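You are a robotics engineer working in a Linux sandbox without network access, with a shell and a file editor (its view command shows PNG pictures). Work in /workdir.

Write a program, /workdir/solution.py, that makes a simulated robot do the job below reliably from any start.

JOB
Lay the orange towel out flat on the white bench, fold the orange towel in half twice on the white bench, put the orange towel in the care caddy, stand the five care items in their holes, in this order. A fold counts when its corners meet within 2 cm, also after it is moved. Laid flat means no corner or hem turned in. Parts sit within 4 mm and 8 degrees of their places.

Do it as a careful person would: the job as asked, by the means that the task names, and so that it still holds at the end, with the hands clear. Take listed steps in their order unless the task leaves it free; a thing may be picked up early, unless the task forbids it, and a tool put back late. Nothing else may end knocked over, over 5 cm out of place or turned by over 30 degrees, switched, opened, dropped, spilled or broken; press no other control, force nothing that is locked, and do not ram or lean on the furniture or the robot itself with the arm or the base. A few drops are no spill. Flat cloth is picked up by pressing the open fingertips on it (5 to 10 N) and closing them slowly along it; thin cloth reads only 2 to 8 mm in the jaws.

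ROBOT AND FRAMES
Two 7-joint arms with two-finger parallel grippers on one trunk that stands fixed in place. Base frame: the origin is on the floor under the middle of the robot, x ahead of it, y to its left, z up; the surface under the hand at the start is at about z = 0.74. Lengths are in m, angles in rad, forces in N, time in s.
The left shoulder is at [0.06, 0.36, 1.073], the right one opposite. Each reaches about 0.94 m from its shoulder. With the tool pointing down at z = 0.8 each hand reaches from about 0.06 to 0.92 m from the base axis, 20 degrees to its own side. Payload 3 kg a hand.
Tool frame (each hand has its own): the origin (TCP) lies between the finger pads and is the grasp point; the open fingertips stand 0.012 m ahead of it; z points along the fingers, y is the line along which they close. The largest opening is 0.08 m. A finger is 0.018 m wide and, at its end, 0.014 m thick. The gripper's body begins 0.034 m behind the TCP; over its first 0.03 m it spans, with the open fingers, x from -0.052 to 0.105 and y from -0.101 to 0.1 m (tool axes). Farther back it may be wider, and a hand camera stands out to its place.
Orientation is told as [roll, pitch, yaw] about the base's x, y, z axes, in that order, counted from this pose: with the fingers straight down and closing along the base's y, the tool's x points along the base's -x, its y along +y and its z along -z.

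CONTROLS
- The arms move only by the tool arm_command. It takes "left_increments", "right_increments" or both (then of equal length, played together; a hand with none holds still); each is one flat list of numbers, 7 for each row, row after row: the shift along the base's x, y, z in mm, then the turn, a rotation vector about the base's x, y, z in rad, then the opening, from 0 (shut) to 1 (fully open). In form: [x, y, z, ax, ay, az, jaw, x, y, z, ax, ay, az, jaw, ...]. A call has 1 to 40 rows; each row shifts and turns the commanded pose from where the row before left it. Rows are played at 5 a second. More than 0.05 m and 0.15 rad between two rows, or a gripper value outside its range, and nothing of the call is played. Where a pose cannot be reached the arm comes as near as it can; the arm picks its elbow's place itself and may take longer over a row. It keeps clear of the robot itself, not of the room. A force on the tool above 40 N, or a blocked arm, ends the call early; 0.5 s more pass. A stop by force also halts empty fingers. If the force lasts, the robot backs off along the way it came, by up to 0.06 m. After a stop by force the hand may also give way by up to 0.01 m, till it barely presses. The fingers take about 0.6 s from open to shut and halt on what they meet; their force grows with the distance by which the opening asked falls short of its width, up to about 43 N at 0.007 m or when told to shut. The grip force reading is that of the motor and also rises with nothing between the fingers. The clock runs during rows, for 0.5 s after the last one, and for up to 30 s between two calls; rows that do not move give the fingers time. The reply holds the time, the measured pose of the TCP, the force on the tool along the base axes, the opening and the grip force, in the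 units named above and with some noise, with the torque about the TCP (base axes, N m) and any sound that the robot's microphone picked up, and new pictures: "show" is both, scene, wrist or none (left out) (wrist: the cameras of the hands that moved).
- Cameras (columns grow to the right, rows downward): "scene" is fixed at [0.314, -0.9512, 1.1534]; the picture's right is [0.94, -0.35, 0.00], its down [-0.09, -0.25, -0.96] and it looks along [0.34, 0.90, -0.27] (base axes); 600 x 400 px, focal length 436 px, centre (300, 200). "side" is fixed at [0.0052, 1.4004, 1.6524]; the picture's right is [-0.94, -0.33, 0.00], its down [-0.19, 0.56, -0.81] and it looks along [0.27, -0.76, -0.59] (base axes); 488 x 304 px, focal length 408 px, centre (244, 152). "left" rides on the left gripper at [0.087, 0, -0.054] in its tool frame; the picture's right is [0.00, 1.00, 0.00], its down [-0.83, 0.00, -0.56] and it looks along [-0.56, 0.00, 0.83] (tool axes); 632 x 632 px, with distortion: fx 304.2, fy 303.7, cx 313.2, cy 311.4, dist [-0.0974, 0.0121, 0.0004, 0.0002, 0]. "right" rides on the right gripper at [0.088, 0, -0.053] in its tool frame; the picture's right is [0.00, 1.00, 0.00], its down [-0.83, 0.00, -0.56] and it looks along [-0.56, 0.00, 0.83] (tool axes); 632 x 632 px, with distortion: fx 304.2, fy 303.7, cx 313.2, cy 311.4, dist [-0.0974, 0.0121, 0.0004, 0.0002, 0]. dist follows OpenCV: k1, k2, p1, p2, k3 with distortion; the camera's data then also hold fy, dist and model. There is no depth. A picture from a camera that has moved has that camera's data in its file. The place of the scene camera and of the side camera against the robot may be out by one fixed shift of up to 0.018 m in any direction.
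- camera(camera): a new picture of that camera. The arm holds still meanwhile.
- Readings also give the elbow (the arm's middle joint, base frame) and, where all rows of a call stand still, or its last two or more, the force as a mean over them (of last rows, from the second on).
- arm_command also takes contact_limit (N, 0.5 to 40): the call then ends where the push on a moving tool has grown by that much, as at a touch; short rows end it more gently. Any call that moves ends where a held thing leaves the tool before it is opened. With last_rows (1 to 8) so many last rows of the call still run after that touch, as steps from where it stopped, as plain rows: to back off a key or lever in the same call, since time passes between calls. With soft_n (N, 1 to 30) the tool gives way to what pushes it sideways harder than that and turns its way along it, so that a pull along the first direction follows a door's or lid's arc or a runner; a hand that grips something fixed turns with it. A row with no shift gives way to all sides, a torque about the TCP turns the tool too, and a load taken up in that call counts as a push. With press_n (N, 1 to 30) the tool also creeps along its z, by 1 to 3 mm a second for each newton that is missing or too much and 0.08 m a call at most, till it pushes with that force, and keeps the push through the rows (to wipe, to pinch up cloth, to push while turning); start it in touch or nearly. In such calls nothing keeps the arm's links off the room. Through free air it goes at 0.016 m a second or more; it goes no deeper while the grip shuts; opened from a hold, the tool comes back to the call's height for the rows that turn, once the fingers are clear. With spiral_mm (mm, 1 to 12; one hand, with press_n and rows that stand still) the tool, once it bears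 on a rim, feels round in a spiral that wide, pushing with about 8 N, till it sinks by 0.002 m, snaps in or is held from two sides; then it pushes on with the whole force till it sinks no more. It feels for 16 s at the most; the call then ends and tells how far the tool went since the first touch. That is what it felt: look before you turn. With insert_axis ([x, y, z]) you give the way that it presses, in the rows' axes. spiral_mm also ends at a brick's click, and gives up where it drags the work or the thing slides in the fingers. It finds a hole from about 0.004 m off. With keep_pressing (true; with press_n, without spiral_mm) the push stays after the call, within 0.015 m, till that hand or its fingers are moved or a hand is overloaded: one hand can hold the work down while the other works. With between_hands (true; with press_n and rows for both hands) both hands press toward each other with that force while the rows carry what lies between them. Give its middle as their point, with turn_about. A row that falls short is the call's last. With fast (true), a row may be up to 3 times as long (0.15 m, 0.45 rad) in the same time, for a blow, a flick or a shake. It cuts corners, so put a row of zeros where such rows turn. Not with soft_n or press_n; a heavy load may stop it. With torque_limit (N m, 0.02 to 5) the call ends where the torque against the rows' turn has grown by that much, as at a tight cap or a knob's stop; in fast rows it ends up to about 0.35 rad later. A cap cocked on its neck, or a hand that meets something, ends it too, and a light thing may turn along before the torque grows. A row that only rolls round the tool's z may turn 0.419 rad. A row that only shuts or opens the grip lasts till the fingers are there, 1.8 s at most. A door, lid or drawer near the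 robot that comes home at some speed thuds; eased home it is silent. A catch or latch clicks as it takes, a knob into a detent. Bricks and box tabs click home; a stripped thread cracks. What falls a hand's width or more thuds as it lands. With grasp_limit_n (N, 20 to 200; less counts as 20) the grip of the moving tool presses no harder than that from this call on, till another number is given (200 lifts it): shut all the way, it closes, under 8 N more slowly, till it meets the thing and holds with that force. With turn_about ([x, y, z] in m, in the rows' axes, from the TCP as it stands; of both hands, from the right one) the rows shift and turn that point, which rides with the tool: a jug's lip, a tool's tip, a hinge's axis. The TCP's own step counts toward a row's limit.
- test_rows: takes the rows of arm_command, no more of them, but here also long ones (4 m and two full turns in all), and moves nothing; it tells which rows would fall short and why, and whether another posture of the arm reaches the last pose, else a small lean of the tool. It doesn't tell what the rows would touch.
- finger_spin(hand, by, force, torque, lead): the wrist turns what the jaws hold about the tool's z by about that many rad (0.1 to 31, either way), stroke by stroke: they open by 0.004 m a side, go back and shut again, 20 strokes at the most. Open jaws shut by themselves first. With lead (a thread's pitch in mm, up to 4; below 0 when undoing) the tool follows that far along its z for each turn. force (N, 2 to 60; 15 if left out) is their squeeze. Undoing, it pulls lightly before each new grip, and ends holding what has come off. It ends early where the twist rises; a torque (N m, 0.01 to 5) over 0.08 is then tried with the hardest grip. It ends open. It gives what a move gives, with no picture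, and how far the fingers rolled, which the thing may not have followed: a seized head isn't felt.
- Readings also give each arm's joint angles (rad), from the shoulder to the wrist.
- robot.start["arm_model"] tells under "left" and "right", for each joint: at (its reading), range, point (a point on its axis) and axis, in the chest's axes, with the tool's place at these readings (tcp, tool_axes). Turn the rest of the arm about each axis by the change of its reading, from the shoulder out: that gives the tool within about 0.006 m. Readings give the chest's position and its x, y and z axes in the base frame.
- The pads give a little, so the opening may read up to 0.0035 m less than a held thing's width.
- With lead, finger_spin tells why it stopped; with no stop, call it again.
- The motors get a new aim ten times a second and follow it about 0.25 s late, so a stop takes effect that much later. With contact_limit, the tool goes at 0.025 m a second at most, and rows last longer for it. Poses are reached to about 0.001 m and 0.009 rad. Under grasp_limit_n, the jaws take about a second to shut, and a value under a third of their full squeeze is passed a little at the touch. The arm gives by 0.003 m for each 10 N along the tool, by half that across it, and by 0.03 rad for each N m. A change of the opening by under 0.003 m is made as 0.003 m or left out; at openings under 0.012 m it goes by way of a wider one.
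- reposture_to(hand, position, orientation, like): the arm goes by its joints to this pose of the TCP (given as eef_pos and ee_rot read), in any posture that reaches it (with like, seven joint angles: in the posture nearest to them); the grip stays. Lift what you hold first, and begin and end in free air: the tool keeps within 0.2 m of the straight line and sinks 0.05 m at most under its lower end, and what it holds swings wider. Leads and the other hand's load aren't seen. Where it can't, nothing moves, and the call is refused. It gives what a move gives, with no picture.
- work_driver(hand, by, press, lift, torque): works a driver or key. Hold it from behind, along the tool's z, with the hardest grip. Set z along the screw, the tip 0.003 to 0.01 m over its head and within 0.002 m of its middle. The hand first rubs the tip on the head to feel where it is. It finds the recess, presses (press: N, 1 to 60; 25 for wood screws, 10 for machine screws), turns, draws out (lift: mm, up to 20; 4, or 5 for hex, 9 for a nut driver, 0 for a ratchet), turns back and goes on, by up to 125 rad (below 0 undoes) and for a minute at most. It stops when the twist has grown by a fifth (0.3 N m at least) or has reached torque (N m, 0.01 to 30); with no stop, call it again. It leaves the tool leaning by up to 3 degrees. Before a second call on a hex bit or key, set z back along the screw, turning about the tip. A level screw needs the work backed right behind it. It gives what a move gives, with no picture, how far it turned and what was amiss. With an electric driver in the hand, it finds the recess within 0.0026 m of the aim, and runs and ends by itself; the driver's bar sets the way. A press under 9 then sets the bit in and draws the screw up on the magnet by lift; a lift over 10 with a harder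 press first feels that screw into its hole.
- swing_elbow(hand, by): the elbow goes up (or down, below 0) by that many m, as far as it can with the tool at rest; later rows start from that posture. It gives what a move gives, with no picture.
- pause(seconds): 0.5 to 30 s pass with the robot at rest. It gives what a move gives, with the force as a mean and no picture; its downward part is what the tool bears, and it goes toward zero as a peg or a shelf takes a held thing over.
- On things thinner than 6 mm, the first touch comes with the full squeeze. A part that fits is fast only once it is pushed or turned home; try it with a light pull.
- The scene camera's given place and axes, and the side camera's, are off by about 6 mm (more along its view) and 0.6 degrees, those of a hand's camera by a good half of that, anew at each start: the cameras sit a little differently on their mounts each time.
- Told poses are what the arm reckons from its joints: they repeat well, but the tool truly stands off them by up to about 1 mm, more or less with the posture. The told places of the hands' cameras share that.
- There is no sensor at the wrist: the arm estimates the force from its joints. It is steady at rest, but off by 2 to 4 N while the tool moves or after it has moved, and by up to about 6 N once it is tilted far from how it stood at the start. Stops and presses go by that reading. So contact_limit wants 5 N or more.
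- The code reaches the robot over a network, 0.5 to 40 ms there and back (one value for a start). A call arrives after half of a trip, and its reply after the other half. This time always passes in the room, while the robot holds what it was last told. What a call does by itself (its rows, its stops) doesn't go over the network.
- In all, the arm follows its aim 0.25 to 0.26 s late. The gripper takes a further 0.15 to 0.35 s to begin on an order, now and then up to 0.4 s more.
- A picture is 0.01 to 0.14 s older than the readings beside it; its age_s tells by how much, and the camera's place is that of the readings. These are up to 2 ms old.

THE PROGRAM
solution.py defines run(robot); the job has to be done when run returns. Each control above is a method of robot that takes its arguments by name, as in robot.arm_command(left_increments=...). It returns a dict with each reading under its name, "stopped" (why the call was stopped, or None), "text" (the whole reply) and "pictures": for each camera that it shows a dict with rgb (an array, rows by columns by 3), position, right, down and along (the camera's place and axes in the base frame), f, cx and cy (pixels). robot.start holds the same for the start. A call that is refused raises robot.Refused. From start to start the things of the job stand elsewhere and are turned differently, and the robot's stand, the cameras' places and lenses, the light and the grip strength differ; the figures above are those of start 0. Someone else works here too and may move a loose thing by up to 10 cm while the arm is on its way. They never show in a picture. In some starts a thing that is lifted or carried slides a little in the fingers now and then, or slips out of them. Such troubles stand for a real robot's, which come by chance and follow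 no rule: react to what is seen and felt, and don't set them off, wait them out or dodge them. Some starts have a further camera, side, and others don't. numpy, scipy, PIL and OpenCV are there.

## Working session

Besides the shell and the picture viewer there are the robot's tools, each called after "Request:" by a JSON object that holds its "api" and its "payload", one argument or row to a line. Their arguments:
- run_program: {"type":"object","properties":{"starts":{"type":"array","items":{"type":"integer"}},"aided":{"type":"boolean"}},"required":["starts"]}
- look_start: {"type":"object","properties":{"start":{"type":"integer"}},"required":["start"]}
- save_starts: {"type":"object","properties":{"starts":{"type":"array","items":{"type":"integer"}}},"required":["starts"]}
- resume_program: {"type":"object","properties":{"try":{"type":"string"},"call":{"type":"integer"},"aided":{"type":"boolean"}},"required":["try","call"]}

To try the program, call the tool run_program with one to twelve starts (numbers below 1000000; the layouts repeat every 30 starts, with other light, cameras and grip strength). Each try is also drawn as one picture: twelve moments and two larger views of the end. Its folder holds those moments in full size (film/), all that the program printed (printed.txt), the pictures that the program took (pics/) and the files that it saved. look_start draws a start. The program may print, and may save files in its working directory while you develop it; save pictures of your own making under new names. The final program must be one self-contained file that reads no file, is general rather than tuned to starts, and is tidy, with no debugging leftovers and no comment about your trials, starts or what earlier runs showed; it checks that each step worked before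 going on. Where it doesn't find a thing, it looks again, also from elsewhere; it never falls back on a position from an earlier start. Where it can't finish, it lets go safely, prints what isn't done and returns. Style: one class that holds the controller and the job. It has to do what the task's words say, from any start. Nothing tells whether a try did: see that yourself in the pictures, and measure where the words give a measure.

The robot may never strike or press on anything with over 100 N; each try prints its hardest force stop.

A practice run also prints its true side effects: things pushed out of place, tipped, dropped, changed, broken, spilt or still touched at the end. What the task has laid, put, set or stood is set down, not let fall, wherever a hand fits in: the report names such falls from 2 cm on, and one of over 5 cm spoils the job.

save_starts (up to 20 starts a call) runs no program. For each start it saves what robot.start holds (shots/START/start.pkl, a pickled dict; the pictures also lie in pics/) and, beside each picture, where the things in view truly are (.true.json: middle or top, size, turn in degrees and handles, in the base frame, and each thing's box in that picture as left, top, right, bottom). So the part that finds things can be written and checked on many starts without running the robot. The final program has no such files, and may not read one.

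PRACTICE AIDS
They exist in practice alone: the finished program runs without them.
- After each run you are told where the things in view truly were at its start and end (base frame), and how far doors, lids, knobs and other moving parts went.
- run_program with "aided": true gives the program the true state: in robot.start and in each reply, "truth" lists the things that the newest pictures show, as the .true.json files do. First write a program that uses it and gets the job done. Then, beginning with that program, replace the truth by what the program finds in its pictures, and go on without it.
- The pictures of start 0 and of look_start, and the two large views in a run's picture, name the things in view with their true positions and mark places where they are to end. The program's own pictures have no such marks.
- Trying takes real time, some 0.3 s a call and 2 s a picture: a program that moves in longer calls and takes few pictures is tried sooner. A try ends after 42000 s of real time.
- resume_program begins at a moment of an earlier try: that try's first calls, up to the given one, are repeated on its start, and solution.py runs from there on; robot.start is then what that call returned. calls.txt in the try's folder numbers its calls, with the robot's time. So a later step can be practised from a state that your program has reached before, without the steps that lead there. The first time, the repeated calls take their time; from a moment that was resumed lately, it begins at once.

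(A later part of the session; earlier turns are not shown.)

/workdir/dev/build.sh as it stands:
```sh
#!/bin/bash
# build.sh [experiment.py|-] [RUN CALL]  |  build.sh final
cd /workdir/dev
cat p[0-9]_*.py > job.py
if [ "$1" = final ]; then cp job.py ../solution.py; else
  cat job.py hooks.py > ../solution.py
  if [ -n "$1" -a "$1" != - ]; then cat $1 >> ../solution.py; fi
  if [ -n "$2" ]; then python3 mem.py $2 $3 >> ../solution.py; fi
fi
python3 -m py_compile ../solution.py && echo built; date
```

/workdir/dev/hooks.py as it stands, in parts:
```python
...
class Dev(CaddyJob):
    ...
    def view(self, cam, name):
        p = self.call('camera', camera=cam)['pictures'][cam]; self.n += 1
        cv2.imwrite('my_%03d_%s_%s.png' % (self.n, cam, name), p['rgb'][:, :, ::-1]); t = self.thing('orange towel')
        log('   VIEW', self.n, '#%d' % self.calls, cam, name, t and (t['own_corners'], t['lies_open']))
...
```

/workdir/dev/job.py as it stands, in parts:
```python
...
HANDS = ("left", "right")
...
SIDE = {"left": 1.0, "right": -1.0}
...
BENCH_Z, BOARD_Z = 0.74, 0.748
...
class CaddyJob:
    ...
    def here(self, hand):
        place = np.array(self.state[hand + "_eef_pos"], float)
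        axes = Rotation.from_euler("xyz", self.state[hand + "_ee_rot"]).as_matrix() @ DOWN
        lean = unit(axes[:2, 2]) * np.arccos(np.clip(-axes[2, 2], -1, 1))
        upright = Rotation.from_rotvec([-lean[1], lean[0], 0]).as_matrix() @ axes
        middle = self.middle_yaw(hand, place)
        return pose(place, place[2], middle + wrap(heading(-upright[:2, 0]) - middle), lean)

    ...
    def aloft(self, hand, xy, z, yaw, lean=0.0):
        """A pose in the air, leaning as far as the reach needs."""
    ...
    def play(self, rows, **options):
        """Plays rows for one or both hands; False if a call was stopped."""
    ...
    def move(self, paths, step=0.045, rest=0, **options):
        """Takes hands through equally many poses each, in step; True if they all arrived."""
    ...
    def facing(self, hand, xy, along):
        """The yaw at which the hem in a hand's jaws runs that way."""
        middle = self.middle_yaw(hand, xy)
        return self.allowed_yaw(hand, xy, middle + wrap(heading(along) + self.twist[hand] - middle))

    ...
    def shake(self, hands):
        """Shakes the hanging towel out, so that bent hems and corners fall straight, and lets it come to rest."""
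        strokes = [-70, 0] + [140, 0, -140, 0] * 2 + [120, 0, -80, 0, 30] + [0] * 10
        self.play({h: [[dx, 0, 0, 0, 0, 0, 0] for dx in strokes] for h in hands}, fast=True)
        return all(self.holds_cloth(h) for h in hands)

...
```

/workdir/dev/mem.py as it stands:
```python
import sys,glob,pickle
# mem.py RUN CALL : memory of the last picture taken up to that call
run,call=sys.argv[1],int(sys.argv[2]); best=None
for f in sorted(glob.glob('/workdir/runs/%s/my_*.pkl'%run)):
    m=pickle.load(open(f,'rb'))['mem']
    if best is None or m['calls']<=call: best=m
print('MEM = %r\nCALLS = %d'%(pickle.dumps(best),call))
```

```bash
cd /workdir; cat dev/p5_items.py; cat dev/e12.py; cat dev/seq.py dev/flow.sh dev/show.py dev/util.py
```

```text
    # ------------------------------------------------------------------ the care items in pictures

    @staticmethod
    def ring(width, square, centre=(0.0, 0.0), length=None):
        """Points round a circle or a rectangle, with their outward normals: rows of x, y, nx, ny."""
        if not square:
            normals = toward(np.arange(32) * np.pi / 16).T
            return np.c_[centre + normals * width / 2, normals]
        half = np.array([length or width, width]) / 2
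        normals = np.repeat([[1.0, 0.0], [0.0, 1.0], [-1.0, 0.0], [0.0, -1.0]], 8, axis=0)
        sideways = np.abs(normals[:, ::-1]) * np.tile(np.linspace(-0.8, 0.8, 8), 4)[:, None]
        return np.c_[centre + (normals + sideways) * half, normals]

    def fit_edges(self, picture, shape, z, xy, reach, angles):
        """Lays a shape's edges on those in the picture, within `reach` of xy: place, angle and how well they agree."""
        cell = 0.0005
        low = np.asarray(xy) - (np.linalg.norm(shape[:, :2], axis=1).max() + reach + 0.012)
        view = np.log(self.top_down(picture, low, 2 * np.asarray(xy) - low, z, cell=cell).astype(np.float32) + 12)

        def best(blur, xy, reach, step, angles):
            slopes = np.stack(np.gradient(cv2.GaussianBlur(view, (0, 0), blur), axis=(0, 1)), -1) * blur
            shifts = np.arange(-reach, reach + step / 2, step)
            places = xy + np.stack(np.meshgrid(shifts, shifts), -1).reshape(-1, 2)
            found = []
            for angle in angles:
                turn = np.array([toward(angle), perp(toward(angle))])
                cells = np.rint((places[:, None] + shape[:, :2] @ turn - low) / cell).astype(int)
                across = np.einsum("pkcn,kn->pkc", slopes[cells[..., 0], cells[..., 1]], shape[:, 2:] @ turn)
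                strength = np.linalg.norm(across, axis=2)
                scores = (strength / (strength + 0.05)).mean(1)
                found.append((scores.max(), angle, places[scores.argmax()]))
            return max(found, key=lambda one: one[0])

        _, angle, xy = best(2.5, xy, reach, 0.001, angles)
        spacing = angles[1] - angles[0] if len(angles) > 1 else 0.0
        score, angle, xy = best(1.3, xy, 0.001, 0.00025, np.unique(angle + spacing * np.linspace(-0.8, 0.8, 9)))
        return xy, angle, score

    def hole(self, item):
        return self.caddy_point(HOLE_ALONG, item.hole[0])

    def on_rack(self, point):
        offset, along = point[:2] - self.caddy_point(HOLE_ALONG, 0), self.caddy["along"]
        return abs(offset @ along) < 0.04 and abs(cross(along, offset)) < CADDY_SIZE[1] / 2 + 0.005

    def find_rack(self, picture):
        """Corrects the caddy's place by the rims of the holes and the rack's long sides."""
        near, far = np.subtract(RACK_ALONG, HOLE_ALONG)
        sides = [(x, y, 1.0, 0.0) for x in (near, far) for y in np.linspace(-0.1, 0.1, 20)]
        shape = np.vstack([self.ring(item.hole[1], item.square, (0.0, item.hole[0])) for item in ITEMS] + [sides])
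        xy, angle, score = self.fit_edges(picture, shape, RACK_Z, self.caddy_point(HOLE_ALONG, 0), 0.012,
                                          heading(self.caddy["along"]) + np.linspace(-0.06, 0.06, 7))
        if score < 0.25:
            return False
        self.caddy = {"middle": xy - HOLE_ALONG * toward(angle), "along": toward(angle)}
        return True

    def patches(self, picture, item):
        """How much each pixel looks like the middle of the item's telltale patch, and the best sight lines to it."""
        tone = np.log(self.balanced(picture))
        colours = np.dstack([tone[..., 0] - tone[..., 1], tone[..., 2] - tone[..., 1], tone.max(2)])
        match = ((colours > item.low) & (colours < item.high)).all(2).astype(np.float32)
        match[385:] = 0
        size = picture["f"] * item.parts[-1][2] / (picture["position"][2] - BENCH_Z - item.mark)
        likeness = cv2.GaussianBlur(match, (0, 0), size / 3) - cv2.GaussianBlur(match, (0, 0), size)
        peaks = np.argwhere((likeness > 0.15) & (likeness >= cv2.dilate(likeness, np.ones((11, 11)))))
        peaks = peaks[np.argsort(-likeness[tuple(peaks.T)])[:10]]
        lines = self.sight_lines(picture, peaks[:, ::-1]) @ picture["axes"] if len(peaks) else []
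        return likeness, [unit(line) for line in lines]

    def locate(self, item, pictures):
        """The place of the item's telltale patch, where sight lines from two pictures meet; or None."""
        if item is BRUSH:       # black bristles do not show against the rack, but the wooden handle does
            axis = [[*self.hole(item), RACK_Z + z] for z in (0.005, 0.01, 0.015)]
            shown = [self.balanced(p)[tuple(self.pixels(p, axis).T[::-1])] for p in pictures[:3]]
            if all(np.median(colours[:, 0] / colours[:, 2]) > 1.4 for colours in shown[:2]):
                return np.r_[self.hole(item), FLOOR_Z + item.mark]
        seen = [(picture, *self.patches(picture, item)) for picture in pictures]
        best, best_score = None, 0.7
        for (first, _, lines), (second, _, others) in combinations(seen, 2):
            for a, b in product(lines, others):
                s, t = np.linalg.lstsq(np.c_[a, -b], second["position"] - first["position"], rcond=None)[0]
                ends = first["position"] + s * a, second["position"] + t * b
                point = np.mean(ends, axis=0)
                if (dist(*ends) > 0.006 or not BENCH_Z < point[2] < RACK_Z + item.mark + 0.01
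                        or point[0] < self.near_x - 0.03 or point[1] < self.right_y - 0.03
                        or (item is BRUSH and point[2] < RACK_Z + 0.04 and self.on_rack(point))):
                    continue
                votes = sorted(likeness[tuple(self.pixels(picture, point)[::-1])] for picture, likeness, _ in seen)
                if sum(votes[-3:]) > best_score:
                    best, best_score = point, sum(votes[-3:])
        return best

    def find_items(self):
        """The caddy and every item that can be found, looking from more places while one is missing."""
        self.park("right")
        pictures, places = [], {}
        views = ((0.2, 0.6), (0.13, 0.74), (0.22, 0.84), (0.3, 0.66), (0.12, 0.5), (0.16, 0.98), (0.4, 0.8), (0.15, 0.33))
        for dx, dy in views:
            pictures.append(self.look_down("left", (self.near_x + dx, self.right_y + dy), 0.4))
            if len(pictures) == 1 and not self.find_rack(pictures[0]):
                self.look_for_caddy()
            if len(pictures) >= 3:
                found = {item: self.locate(item, pictures) for item in ITEMS if item not in places}
                places.update({item: point for item, point in found.items() if point is not None})
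                if len(places) == len(ITEMS):
                    break
        return places

    def in_hole(self, item, mark):
        return dist(mark[:2], self.hole(item)) < 0.015 and -0.02 < mark[2] - item.mark - FLOOR_Z < 0.011

    @staticmethod
    def top_of(item, mark):
        """The top of an item if it stands: on the bench, on the stock board or on something higher."""
        foot = mark[2] - item.mark + 0.002
        return np.r_[mark[:2], (foot if foot > BOARD_Z + 0.007 else np.clip(foot, BENCH_Z, BOARD_Z)) + item.parts[-1][1]]

    def look_over(self, hand, point, yaw):
        """A picture from straight above a point."""
        camera = np.array([point[0], point[1], max(point[2] + 0.13, 0.95)])
        tcp = camera.copy()
        for _ in range(4):
            goal = self.aloft(hand, tcp, tcp[2], yaw)
            tcp += camera - goal[:3] - axes_of(goal) @ CAMERA
        self.travel(hand, goal)
        return self.snap(hand)

    def look_at_item(self, hand, item, mark, yaw):
        """A close look: whether the item stands, the place of its top and its angle; None if it is not there."""
        top, (_, height, width) = self.top_of(item, mark), item.parts[-1]
        picture = self.look_over(hand, top, yaw)
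        readings = []
        if mark[2] > BENCH_Z + item.mark - 0.018:
            angles = np.arange(18) * np.pi / 36 if item.square else [0.0]
            xy, angle, score = self.fit_edges(picture, self.ring(width, item.square), top[2] - 0.001, mark[:2], 0.011, angles)
            readings.append((score, True, np.r_[xy, top[2]], angle))
        if mark[2] < BENCH_Z + item.mark - 0.004 or self.on_rack(mark):
            patch = height / 2 if len(item.parts) == 1 else height - 0.007
            z = max(mark[2] + 0.002 - (width / 2 if item.square else 0.0), BENCH_Z + width / 2)
            shape = np.vstack([self.ring(w, True, ((a + b) / 2 - patch, 0.0), b - a) for a, b, w in item.parts])
            xy, angle, score = self.fit_edges(picture, shape, z + (width / 2 if item.square else 0.0), mark[:2], 0.008,
                                              np.arange(72) * np.pi / 36)
            readings.append((score, False, np.r_[xy + (height - patch) * toward(angle), z], angle))
        score, *reading = max(readings, key=lambda one: one[0])
        return reading if score > 0.45 else None

    # ------------------------------------------------------------------ handling the care items

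    def obstacles(self, places, but):
        """Points on the caddy's rim and on the other items."""
        rim = self.ring(CADDY_SIZE[1], True, length=CADDY_SIZE[0])[:, :2]
        rim = np.vstack([rim, rim * 1.25]).clip(-np.divide(CADDY_SIZE, 2), np.divide(CADDY_SIZE, 2))
        points = [[*self.caddy_point(*p), BENCH_Z + CADDY_HEIGHT] for p in rim]
        for item, mark in places.items():
            if item is not but:
                foot = min(self.top_of(item, mark)[2] - item.parts[-1][1], mark[2] - item.mark + 0.018)
                points += [[*p, foot + top] for _, top, width in item.parts
                           for p in self.ring(width, False, mark[:2])[::4, :2]]
        return np.array(points)

    @staticmethod
    def clearance(at, opening, points):
        """Room between points and the fingers, body and camera of a hand."""
        x, y, z = ((points - at[:3]) @ axes_of(at)).T
        fingers = np.max([np.abs(x) - 0.012, np.abs(y) - opening / 2 - 0.016 - 1.5 * np.maximum(-z - 0.008, 0), z - TIP], 0)
        body = np.max([-0.052 - x, x - 0.105, np.abs(y) - 0.1, z + 0.034], 0)
        return float(np.minimum(fingers, body).min())

    def hand_for(self, item, point):
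        """The hand that can stand upright at the point; if both can, one that also gets to the item's hole."""
        def slack(hand, xy):
            return 0.245 - abs(self.stretch(hand, xy, point[2]) - 0.46)

        return max(HANDS, key=lambda h: (slack(h, point) > 0, slack(h, self.hole(item)) > 0, h == "left", slack(h, point)))

    def grasp_pose(self, hand, item, top, places, angle=None):
        """The upright grasp with the most room round it, and that room. `angle` is that of a square item's sides."""
        middle = self.middle_yaw(hand, top)
        yaws = np.arange(-16, 16) * np.pi / 8 if angle is None else angle + np.arange(-5, 6) * np.pi / 2
        points = self.obstacles(places, item)
        grasps = [pose(top, top[2] - item.grip, yaw) for yaw in yaws if abs(yaw - middle) < 2.4]
        rooms = [self.clearance(at, item.parts[-1][2] + 0.024, points) for at in grasps]
        return max(zip(grasps, rooms), key=lambda pair: min(pair[1], 0.01) - 0.001 * abs(pair[0][5] - middle))

    def holds(self, hand, item):
        return self.jaw[hand] == 0 and abs(self.width(hand) - item.parts[-1][2]) < 0.006

    def release(self, hand):
        """Opens the fingers a little and draws them straight back."""
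        self.set_jaws([hand], min(self.width(hand) + 0.014, OPEN))
        at = self.here(hand)
        back = at - np.r_[0.04 * axes_of(at)[:, 2], 0, 0, 0]
        self.go(hand, back, back + [0, 0, 0.06, 0, 0, 0], step=0.02)

    def close_on(self, hand, item, at):
        """Goes in along the fingers, grips and lifts; False if the hand met something or holds nothing."""
        before = at - np.r_[0.03 * axes_of(at)[:, 2], 0, 0, 0]
        if self.go(hand, before + [0, 0, 0.02, 0, 0, 0], before, step=0.025) and self.go(
                hand, at, step=0.005, contact_limit=8):
            self.set_jaws([hand], 0.0)
        if self.holds(hand, item):
            self.go(hand, self.raised(hand, 0.035), step=0.012)
        if not self.holds(hand, item):
            self.release(hand)
        return self.holds(hand, item)

    def set_down(self, hand, foot, tilt=0.0):
        """Stands the held item, whose foot is that far under the TCP, on the free bench right of the caddy."""
        wide = hand == "right" and tilt != 0
        xy = np.array([self.near_x + 0.2, self.wall_y() - 0.25] if wide else [self.near_x + 0.1, self.wall_y() - 0.08])
        yaw = self.azimuth(hand, xy) - SIDE[hand] * np.pi / 2
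        self.travel(hand, pose(xy, 0.87 + foot, yaw), 0.87 + foot)
        self.go(hand, *[tilted(xy, z + foot, yaw, tilt) for z in (0.85, BENCH_Z + 0.02)], step=0.03)
        self.go(hand, self.raised(hand, -0.04), step=0.005, contact_limit=6)
        self.release(hand)

    def set_upright(self, item, top, angle, places):
        """Takes a lying item near its top, turns it upright and stands it on the bench."""
        foot = item.parts[-1][1] - 0.009
        spot, z = top[:2] - 0.009 * toward(angle), max(top[2] + 0.002, BENCH_Z + 0.017)
        points, opening = self.obstacles(places, item), item.parts[-1][2] + 0.02
        options = []
        for hand, (side, lean) in product(HANDS, ((-1, 0.65), (1, 0.3), (1, 0.0))):
            middle = self.middle_yaw(hand, spot)
            at = tilted(spot, z, middle + wrap(heading(-side * toward(angle)) - middle), side * lean)
            outward = at[3:5] @ toward(self.azimuth(hand, spot))
            if (0.215 < self.stretch(hand, spot, z, outward) < 0.7 and abs(at[5] - middle) < 2.6
                    and (side > 0 or foot > 0.068)):
                options.append((min(self.clearance(at, opening, points), 0.008) + 0.003 * lean, hand, at, side * lean - side * np.pi / 2))
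        for _, hand, at, tilt in sorted(options, key=lambda option: -option[0]):
            self.park(OTHER[hand], far=True)
            self.jaw[hand] = opening
            if self.travel(hand, at + [0, 0, 0.14, 0, 0, 0], 0.93) and self.close_on(hand, item, at):
                self.set_down(hand, foot, tilt)
                return

    def insert(self, hand, item):
        """Carries the held item to the rack and lowers it into its hole; False if it still holds it outside."""
        foot = item.parts[-1][1] - item.grip

        def over(xy, z):
            return self.aloft(hand, xy, z + foot, heading(self.caddy["along"]) - SIDE[hand] * np.pi / 2)

        def seated():
            return self.here(hand)[2] - foot < FLOOR_Z + 0.009

        self.travel(hand, over(self.caddy_point(0.065, -SIDE[hand] * 0.075), 0.85), 0.85 + foot)
        if not (self.holds(hand, item) and self.find_rack(self.snap(hand))):
            return False
        for spiral in (4, 7):
            self.go(hand, over(self.hole(item), 0.85), over(self.hole(item), RACK_Z + 0.009), step=0.025, rest=1)
            if not self.holds(hand, item):
                return False
            self.go(hand, over(self.hole(item), FLOOR_Z - 0.003), step=0.005, contact_limit=6)
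            for options in ({}, {"spiral_mm": spiral}):
                if not seated():
                    self.play({hand: [[0] * 7] * 10}, press_n=8, **options)
            if seated():
                self.release(hand)
                return True
            self.go(hand, self.raised(hand, 0.03), step=0.015)
        return False

    def stand(self, item, places):
        """One go at an item; True if it was felt to sink into its hole."""
        top = self.top_of(item, places[item])
        hand = self.hand_for(item, top)
        self.park(OTHER[hand], far=True)
        self.jaw[hand] = item.parts[-1][2] + 0.024
        reading = self.look_at_item(hand, item, places[item], self.grasp_pose(hand, item, top, places)[0][5])
        if reading is None:
            return False
        stands, top, angle = reading
        if not stands:
            self.set_upright(item, top, angle, places)
        elif self.close_on(hand, item, self.grasp_pose(hand, item, top, places, angle if item.square else None)[0]):
            if self.stretch(hand, self.hole(item), top[2]) < 0.705 and self.insert(hand, item):
                return True
            if self.holds(hand, item):
                self.set_down(hand, item.parts[-1][1] - item.grip)
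            else:
                self.release(hand)
        return False

    def stand_items(self):
        """Stands the items in their holes and checks after each where they all are."""
        tries, seated = dict.fromkeys(ITEMS, 0), dict.fromkeys(ITEMS, False)
        while True:
            places = self.find_items()
            left = [item for item in ITEMS if not (seated[item] and item in places and self.in_hole(item, places[item]))]
            if not left:
                return
            tops = {item: self.top_of(item, places[item]) for item in left if item in places and tries[item] < 6}
            if not tops:
                raise Unfinished("not in its hole: " + ", ".join(item.name for item in left))
            roomy = [item for item, top in tops.items()
                     if self.grasp_pose(self.hand_for(item, top), item, top, places)[1] > 0.003]
            item = (roomy or list(tops))[0]
            tries[item] += 1
            seated[item] = self.stand(item, places)

def cn(job, cam='scene', name='x'):
    job.view(cam, name)
    return np.array(job.thing('orange towel')['own_corners'])[:, :2]
def pinch_all(job, grips, opening=0.034, press=6, thick=0.002):
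    hands = list(grips); tilt = thick / 0.03
    for h in hands: job.jaw[h] = opening
    job.move({h: [pose(s - opening / 2 * i, BENCH_Z + z, job.here(h)[5], tilt * i) for z in (0.055, TIP + 0.009 + thick)] for h, (s, i) in grips.items()}, step=0.02)
    gaps = np.linspace(opening, 0.008, 4)[1:]
    job.play({h: [[0] * 6 + [opening]] * 4 + [[*(1000 * (opening - 0.004) / 6 * i), 0, 0, 0, 0, g] for g in gaps] for h, (s, i) in grips.items()}, press_n=press)
    job.set_jaws(hands, 0.0)
    job.move({h: [pose(job.here(h), job.here(h)[2] + 0.012, job.here(h)[5])] for h in hands}, step=0.01, rest=1)
    assert all(job.holds_cloth(h) for h in hands)
def scoop(job, grips, flap, thick, press=6):
    hands = list(grips); opening = flap; tilt = (thick + 0.002) / (opening + 0.007)
    for h in hands: job.jaw[h] = opening
    job.move({h: [pose(s + (opening / 2 - 0.012) * i, BENCH_Z + z, job.here(h)[5], tilt * i) for z in (0.055, TIP + 0.009 + thick)] for h, (s, i) in grips.items()}, step=0.02)
    gaps = np.linspace(opening, 0.008, 4)[1:]
    job.play({h: [[0] * 6 + [opening]] * 4 + [[*(5 * i), 0, 0, 0, 0, opening]] * 4 + [[0] * 6 + [opening]] + [[0] * 6 + [g] for g in gaps] for h, (s, i) in grips.items()}, press_n=press)
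    job.set_jaws(hands, 0.0)
    job.move({h: [pose(job.here(h), job.here(h)[2] + 0.012, job.here(h)[5])] for h in hands}, step=0.01, rest=1)
    assert all(job.holds_cloth(h) for h in hands)
def carry(job, at, goal, pts):
    job.move({h: [job.aloft(h, at[h][:2] + s * (goal[h] - at[h][:2]), BENCH_Z + TIP + z, at[h][5]) for s, z in pts] for h in at}, step=0.02)
def release(job, hands, way, z):
    job.move({h: [pose(job.here(h), BENCH_Z + TIP + z, job.here(h)[5])] for h in hands}, step=0.02)
    job.set_jaws(hands, 0.022)
    job.move({h: [job.aloft(h, job.here(h)[:2] + 0.04 * way, BENCH_Z + TIP + zz, job.here(h)[5]) for zz in (z, 0.08)] for h in hands}, step=0.012)
FL = 0.02
def fold1(job):
    outline = job.look_at_towel()
    tips = [t for t in job.tips(outline) if t['angle'] < 125]
    tips.sort(key=lambda t: t['point'][0])
    src = dict(zip(('right', 'left'), sorted(tips[:2], key=lambda t: t['point'][1])))
    dst = dict(zip(('right', 'left'), sorted(tips[2:], key=lambda t: t['point'][1])))
    way = unit(sum(dst[h]['point'] - src[h]['point'] for h in HANDS))
    grips = {}
    for h in HANDS[::-1]:
        along = unit(src[OTHER[h]]['point'] - src[h]['point'])
        grips[h] = (src[h]['point'] + FROM_CORNER * along + FL * way, way)
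        job.hover(h, grips[h][0], along)
    pinch_all(job, grips)
    cn(job, 'right', 'held')
    at = {h: job.here(h) for h in HANDS}
    goal = {h: dst[h]['point'] - FL * way + FROM_CORNER * unit(dst[OTHER[h]]['point'] - dst[h]['point']) for h in HANDS}
    carry(job, at, goal, [(0.15, 0.06), (0.5, 0.11), (0.8, 0.07), (0.88, 0.045)])
    job.snap('left'); job.snap('right')
    carry(job, at, goal, [(1, 0.012)])
    release(job, HANDS, way, 0.007)
    job.park('left'); job.look_at_towel()
def rect(job):
    outline = job.look_at_towel()
    (cx, cy), sides, ang = cv2.minAreaRect((outline * 1000).astype(np.float32))
    ang = np.radians(ang) + (0 if sides[0] > sides[1] else np.pi / 2)
    way = toward(ang); way *= np.sign(way[1]); mid = np.array([cx, cy]) / 1000; half = max(sides) / 2000
    log('rect', mid, sides, way)
    return mid, half, way
def fold2(job):
    mid, half, way = rect(job)
    end = mid - (half - 0.004) * way
    pull = end[1] - (job.right_y - 0.032)
    spot = end + 0.05 * way
    job.hover('right', spot, -perp(way)); yaw = job.here('right')[5]
    job.jaw['right'] = 0.03
    job.go('right', pose(spot, BENCH_Z + TIP + 0.014, yaw), step=0.02)
    n = int(np.ceil(pull / 0.008))
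    job.play({'right': [[0] * 6 + [0.03]] * 4 + [[*(-1000 * pull / n * way), 0, 0, 0, 0, 0.03]] * n}, press_n=6)
    job.go('right', job.raised('right', 0.06))
    end = end - pull * way
    tilt = 1.1; job.jaw['right'] = 0.045
    grip = end + 0.012 * way
    job.go('right', pose(end - 0.05 * way, 0.83, yaw, tilt * way), pose(end - 0.04 * way, 0.75, yaw, tilt * way), step=0.03)
    job.go('right', pose(grip, 0.748, yaw, tilt * way), step=0.01, contact_limit=10)
    job.set_jaws(['right'], 0.0)
    job.go('right', pose(grip - 0.02 * way, 0.79, yaw), pose(grip - 0.045 * way, 0.79, yaw), step=0.015)
    c = cn(job, 'right', 'upright')
    at = {'right': job.here('right')}
    left = c[np.argsort(c[:, 1])[2:]].mean(0)
    goal = {'right': left - 0.022 * way - 0.07 * -perp(way)}
    carry(job, at, goal, [(0.15, 0.08), (0.5, 0.15), (0.8, 0.09), (0.86, 0.06), (1, 0.016)])
    release(job, ['right'], way, 0.011)
def transfer(job):
    mid, half, way = rect(job)
    end = mid - (half - 0.002) * way
    spot = end + 0.065 * way
    job.jaw['right'] = 0.04
    yaw = heading(-perp(way))
    job.travel('right', pose(spot, 0.84, yaw))
    job.go('right', pose(spot, BENCH_Z + TIP + 0.018, yaw), step=0.02)
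    pull = end[1] - (job.right_y - 0.032)
    n = int(np.ceil(pull / 0.008))
    job.play({'right': [[0] * 6 + [0.04]] * 4 + [[0, -1000 * pull / n, 0, 0, 0, 0, 0.04]] * n}, press_n=6)
    job.go('right', job.raised('right', 0.06)); cn(job, 'right', 'dragged')
    end = end - [0, pull]
    tilt = 1.1; job.jaw['right'] = 0.05
    grip = end + 0.014 * way
    job.go('right', pose(end - 0.05 * way, 0.83, yaw, tilt * way), pose(end - 0.04 * way, 0.752, yaw, tilt * way), step=0.03)
    job.go('right', pose(grip, 0.75, yaw, tilt * way), step=0.01, contact_limit=10); cn(job, 'right', 'around')
    job.set_jaws(['right'], 0.0)
    job.go('right', pose(grip, 0.8, yaw, 0.7 * way), pose(grip + 0.04 * way, 0.9, yaw, 0.2 * way), pose(grip + 0.12 * way, 1.0, yaw), step=0.02)
    cn(job, 'scene', 'hang')
    a = -job.caddy['along']; yaw2 = heading(perp(-a))
    P = lambda s, z: job.aloft('right', job.caddy_point(s, 0), z, yaw2)
    job.go('right', P(0.19, 1.0), P(0.19, 0.945), step=0.02, rest=3); cn(job, 'scene', 'beyond')
    job.go('right', P(0.08, 0.92), P(0.0, 0.86), step=0.015); cn(job, 'scene', 'rack')
    job.go('right', P(-0.075, 0.81), P(-0.1, 0.80), P(-0.095, 0.77), step=0.015); cn(job, 'right', 'down')
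    job.set_jaws(['right'], 0.024); cn(job, 'right', 'open')
    job.go('right', job.here('right') + np.r_[0.025 * a, 0, 0, 0, 0], job.here('right') + np.r_[0.025 * a, 0.1, 0, 0, 0], step=0.012); cn(job, 'right', 'up')
    job.look_down('right', job.caddy['middle'], 0.35)
def experiment(job):
    fold2(job); transfer(job)
from util import *
import re
# seq.py run... : one line of small top-down pictures per overview look
ims=[];lab=[]
W=int(sys.argv[2]); cols=int(sys.argv[1])
for r in sys.argv[3:]:
    for f in files(r+'/my_*.pkl'):
        if re.search('survey|take.pkl|take_tip|genexpr|look_for',f): continue
        d=load(f); j=d['job']; low=np.array([j.near_x-.01,j.right_y-.02]); im=j.top_down(d['pic'],low,low+[.52,.48],.742).copy()
        px=lambda p:tuple(int(v) for v in ((np.array(p[:2])-low)*1000)[::-1])
        ol=j.outline(d['pic'])
        if ol is not None:
            for t in j.tips(ol): cv2.circle(im,px(t['point']),9,(0,255,0) if t['clean'] else (0,0,255),2)
        t=d['T'].get('orange towel')
        if t:
            for c in t['own_corners']: cv2.circle(im,px(c),4,(0,0,0),-1)
        ims.append(im[:,:,::-1].copy()); lab.append('%s #%d %s%s %s'%(r.split('start')[1],j.calls,d['hand'][0],os.path.basename(f)[9],t['lies_open'] if t else ''))
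mont(ims,'/workdir/v/a.png',cols,W,lab); print(len(ims))
#!/bin/bash
# flow.sh RUN : one line per start with the steps and their outcomes
for d in /workdir/runs/$1*; do echo -n "$(basename $d | cut -d_ -f2): "; grep -E "^< |TEXT" $d/log.txt | grep -vE "calibrate|find_|lies_flat F|fit_edges|open_out|take_diag|Move|allow" | awk '/TEXT/{if(/force/)printf "!F "; else if(/left the tool/)printf "!L "; else printf "!%s ",$2 $3 $4; next} {n=$2; r=$3; c=$(NF-1); if(n=="best_hem"||n=="next_corner") printf "%s%s ",substr(n,1,4),(r=="None"?"-":"+"); else printf "%s%s%s ",n,(r=="False"?"-":""),c}'; echo; done
from util import *
# show.py cols w [o] patterns : raw pictures, or top-down with tips when 'o' is given
a=sys.argv[3:]; o=a[0]=='o'; ims=[];lab=[]
for f in files(*a[o:]):
    if f.endswith('.png'): ims.append(cv2.imread(f)); lab.append(f[-30:]); continue
    d=load(f); im=d['pic']['rgb']; j=d['job']
    if o and j.caddy:
        low=np.array([j.near_x-.02,j.right_y-.03]); im=j.top_down(d['pic'],low,low+[.62,.56],.742).copy()
        px=lambda p:tuple(int(v) for v in ((np.array(p[:2])-low)*1000)[::-1])
        ol=j.outline(d['pic'])
        if ol is not None:
            for t in j.tips(ol):
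                cv2.circle(im,px(t['point']),7,(0,255,0) if t['clean'] else (0,0,255),1)
        if 'orange towel' in d['T']:
            for c in d['T']['orange towel']['own_corners']: cv2.circle(im,px(c),2,(0,0,0),-1)
    ims.append(im[:,:,::-1].copy()); lab.append(d['name'])
mont(ims,'/workdir/v/a.png',int(sys.argv[1]),int(sys.argv[2]),lab); print(len(ims))
import sys,glob,pickle,os,cv2,numpy as np
sys.path.insert(0,'/workdir/dev')
from mont import mont
from job import *
np.set_printoptions(precision=4,suppress=True,linewidth=200)
def load(f):
    d=pickle.load(open(f,'rb')); d['pic']['rgb']=cv2.imdecode(d['pic']['rgb'],1)
    j=CaddyJob.__new__(CaddyJob); j.__dict__.update(d['mem']); d['job']=j; d['name']=f.split('/')[-2].replace('start','s')+' '+os.path.basename(f)[3:-4]
    d['T']={x['name']:x for x in (d['truth'] or []) if 'centre' in x}
    return d
def files(*pats):
    return [f for p in pats for f in sorted(glob.glob('/workdir/runs/'+p))]
```

View /workdir/start0/pics/000_scene.png

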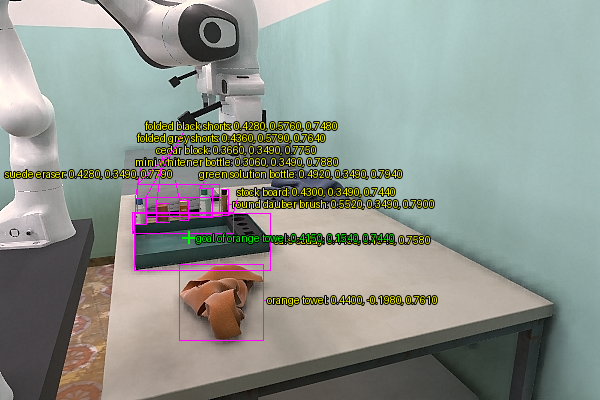

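```bash
cd /workdir/dev; cat > e17.py <<'EOF'
VARS = {
 'line': (0.68, 0.26, [(-60, -40), (-120, -85), (-110, -100)]),
 'arc': (0.68, 0.26, [(-110, -20), (-120, -75), (-70, -130)]),
 'back0': (0.58, 0.28, [(100, 0), (0, 0), (-110, -60), (-110, -95), (-80, -90)]),
 'back1': (0.58, 0.28, [(100, 0), (-100, -50), (-110, -95), (-90, -100)]),
 'back2': (0.54, 0.28, [(50, 0), (90, 0), (-80, -60), (-110, -95), (-110, -90)]),
 'back3': (0.54, 0.27, [(140, 0), (0, -30), (-120, -70), (-110, -75), (-70, -60)]),
 'slow': (0.68, 0.24, [(-20, -8)] * 3 + [(-240 / 16, -181 / 16)] * 16),
 'steep': (0.68, 0.25, [(-300 / 20, -215 / 20)] * 20),
}
def experiment(job):
    job.twist = {h: 0.0 for h in HANDS}
    y = {'left': -0.11, 'right': -0.53}; yaw = {h: job.facing(h, (0.4, y[h]), (0, -SIDE[h])) for h in HANDS}
    def carry(*pts, **o): return job.move({h: [job.aloft(h, (x, y[h]), BENCH_Z + z, yaw[h]) for x, z in pts] for h in HANDS}, **o)
    job.move({h: [job.aloft(h, job.here(h), BENCH_Z + 0.15, job.here(h)[5])] for h in HANDS})
    for k, (x, z, rows) in VARS.items():
        carry((0.47, 0.37)); job.shake(HANDS)
        carry((x, z), step=0.03, rest=6)
        job.play({h: [[dx, 0, dz, 0, 0, 0, 0] for dx, dz in rows] for h in HANDS}, fast=True); job.view('scene', k)
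EOF
./build.sh e17.py 034_start7 79
```

```text
built
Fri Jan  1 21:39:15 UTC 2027
```

Request:
{"api": "resume_program", "payload": {
  "try": "034_start7",
  "call": 79,
  "aided": true
}}

```text
start 7: the program ran to its end; ended at 324 s after 41 calls; force stops 0; side effects: orange towel is still touched; picture: runs/037_start7/film.png
truly, at the start (base frame, m): orange towel middle [0.521, -0.251, 0.764], its own corners [[0.569, -0.359, 0.744], [0.511, -0.312, 0.741], [0.572, -0.198, 0.745], [0.501, -0.292, 0.741]], 19% lying open; white bench top [0.64, 0.079, 0.74], turned 90.0 degrees; care caddy top [0.415, 0.054, 0.744], turned 90.0 degrees; green solution bottle middle [0.492, 0.249, 0.794], turned -90.0 degrees; mini whitener bottle middle [0.306, 0.249, 0.788], turned -90.0 degrees; round dauber brush middle [0.552, 0.249, 0.79], turned -90.0 degrees; suede eraser middle [0.416, 0.247, 0.779], turned 123.0 degrees; cedar block middle [0.366, 0.249, 0.775], turned -90.0 degrees; stock board middle [0.43, 0.249, 0.744], turned -90.0 degrees; care caddy middle [0.445, 0.054, 0.758], turned -90.0 degrees; folded grey shorts middle [0.436, 0.479, 0.764], turned -89.0 degrees; folded black shorts middle [0.428, 0.476, 0.748], turned -91.0 degrees
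truly, at the end (base frame, m): orange towel middle [0.439, -0.333, 0.746], its own corners [[0.379, -0.091, 0.766], [0.584, -0.254, 0.755], [0.38, -0.527, 0.76], [0.581, -0.401, 0.748]], 54% lying open; white bench top [0.64, 0.079, 0.74], turned 90.0 degrees; care caddy top [0.415, 0.054, 0.744], turned 90.0 degrees; green solution bottle middle [0.492, 0.249, 0.794], turned -90.0 degrees; mini whitener bottle middle [0.306, 0.249, 0.788], turned -90.0 degrees; round dauber brush middle [0.552, 0.249, 0.79], turned -90.0 degrees; suede eraser middle [0.416, 0.247, 0.779], turned 123.0 degrees; cedar block middle [0.366, 0.249, 0.775], turned -90.0 degrees; care caddy middle [0.445, 0.054, 0.758], turned -90.0 degrees; stock board middle [0.43, 0.249, 0.744], turned -90.0 degrees
```

```bash
cd /workdir/dev; grep VIEW ../runs/037_start7/log.txt; python3 show.py 4 450 '037_start7/my_*.png'
```

```text
   VIEW 1 #85 scene line ([[0.391, -0.089, 0.764], [0.592, -0.258, 0.755], [0.39, -0.526, 0.763], [0.58, -0.404, 0.746]], 0.55)
   VIEW 2 #90 scene arc ([[0.38, -0.088, 0.763], [0.529, -0.254, 0.756], [0.38, -0.527, 0.763], [0.517, -0.4, 0.752]], 0.4)
   VIEW 3 #95 scene back0 ([[0.378, -0.088, 0.766], [0.581, -0.256, 0.756], [0.378, -0.526, 0.762], [0.569, -0.403, 0.751]], 0.55)
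   VIEW 4 #100 scene back1 ([[0.379, -0.088, 0.767], [0.544, -0.236, 0.743], [0.379, -0.526, 0.763], [0.491, -0.39, 0.741]], 0.51)
   VIEW 5 #105 scene back2 ([[0.38, -0.088, 0.768], [0.577, -0.251, 0.754], [0.379, -0.525, 0.762], [0.489, -0.392, 0.741]], 0.52)
   VIEW 6 #110 scene back3 ([[0.381, -0.088, 0.768], [0.576, -0.252, 0.755], [0.38, -0.527, 0.763], [0.574, -0.398, 0.748]], 0.54)
   VIEW 7 #115 scene slow ([[0.38, -0.091, 0.767], [0.583, -0.256, 0.755], [0.379, -0.526, 0.761], [0.581, -0.401, 0.748]], 0.54)
   VIEW 8 #120 scene steep ([[0.379, -0.091, 0.766], [0.584, -0.254, 0.755], [0.38, -0.527, 0.76], [0.581, -0.401, 0.748]], 0.54)
8
```

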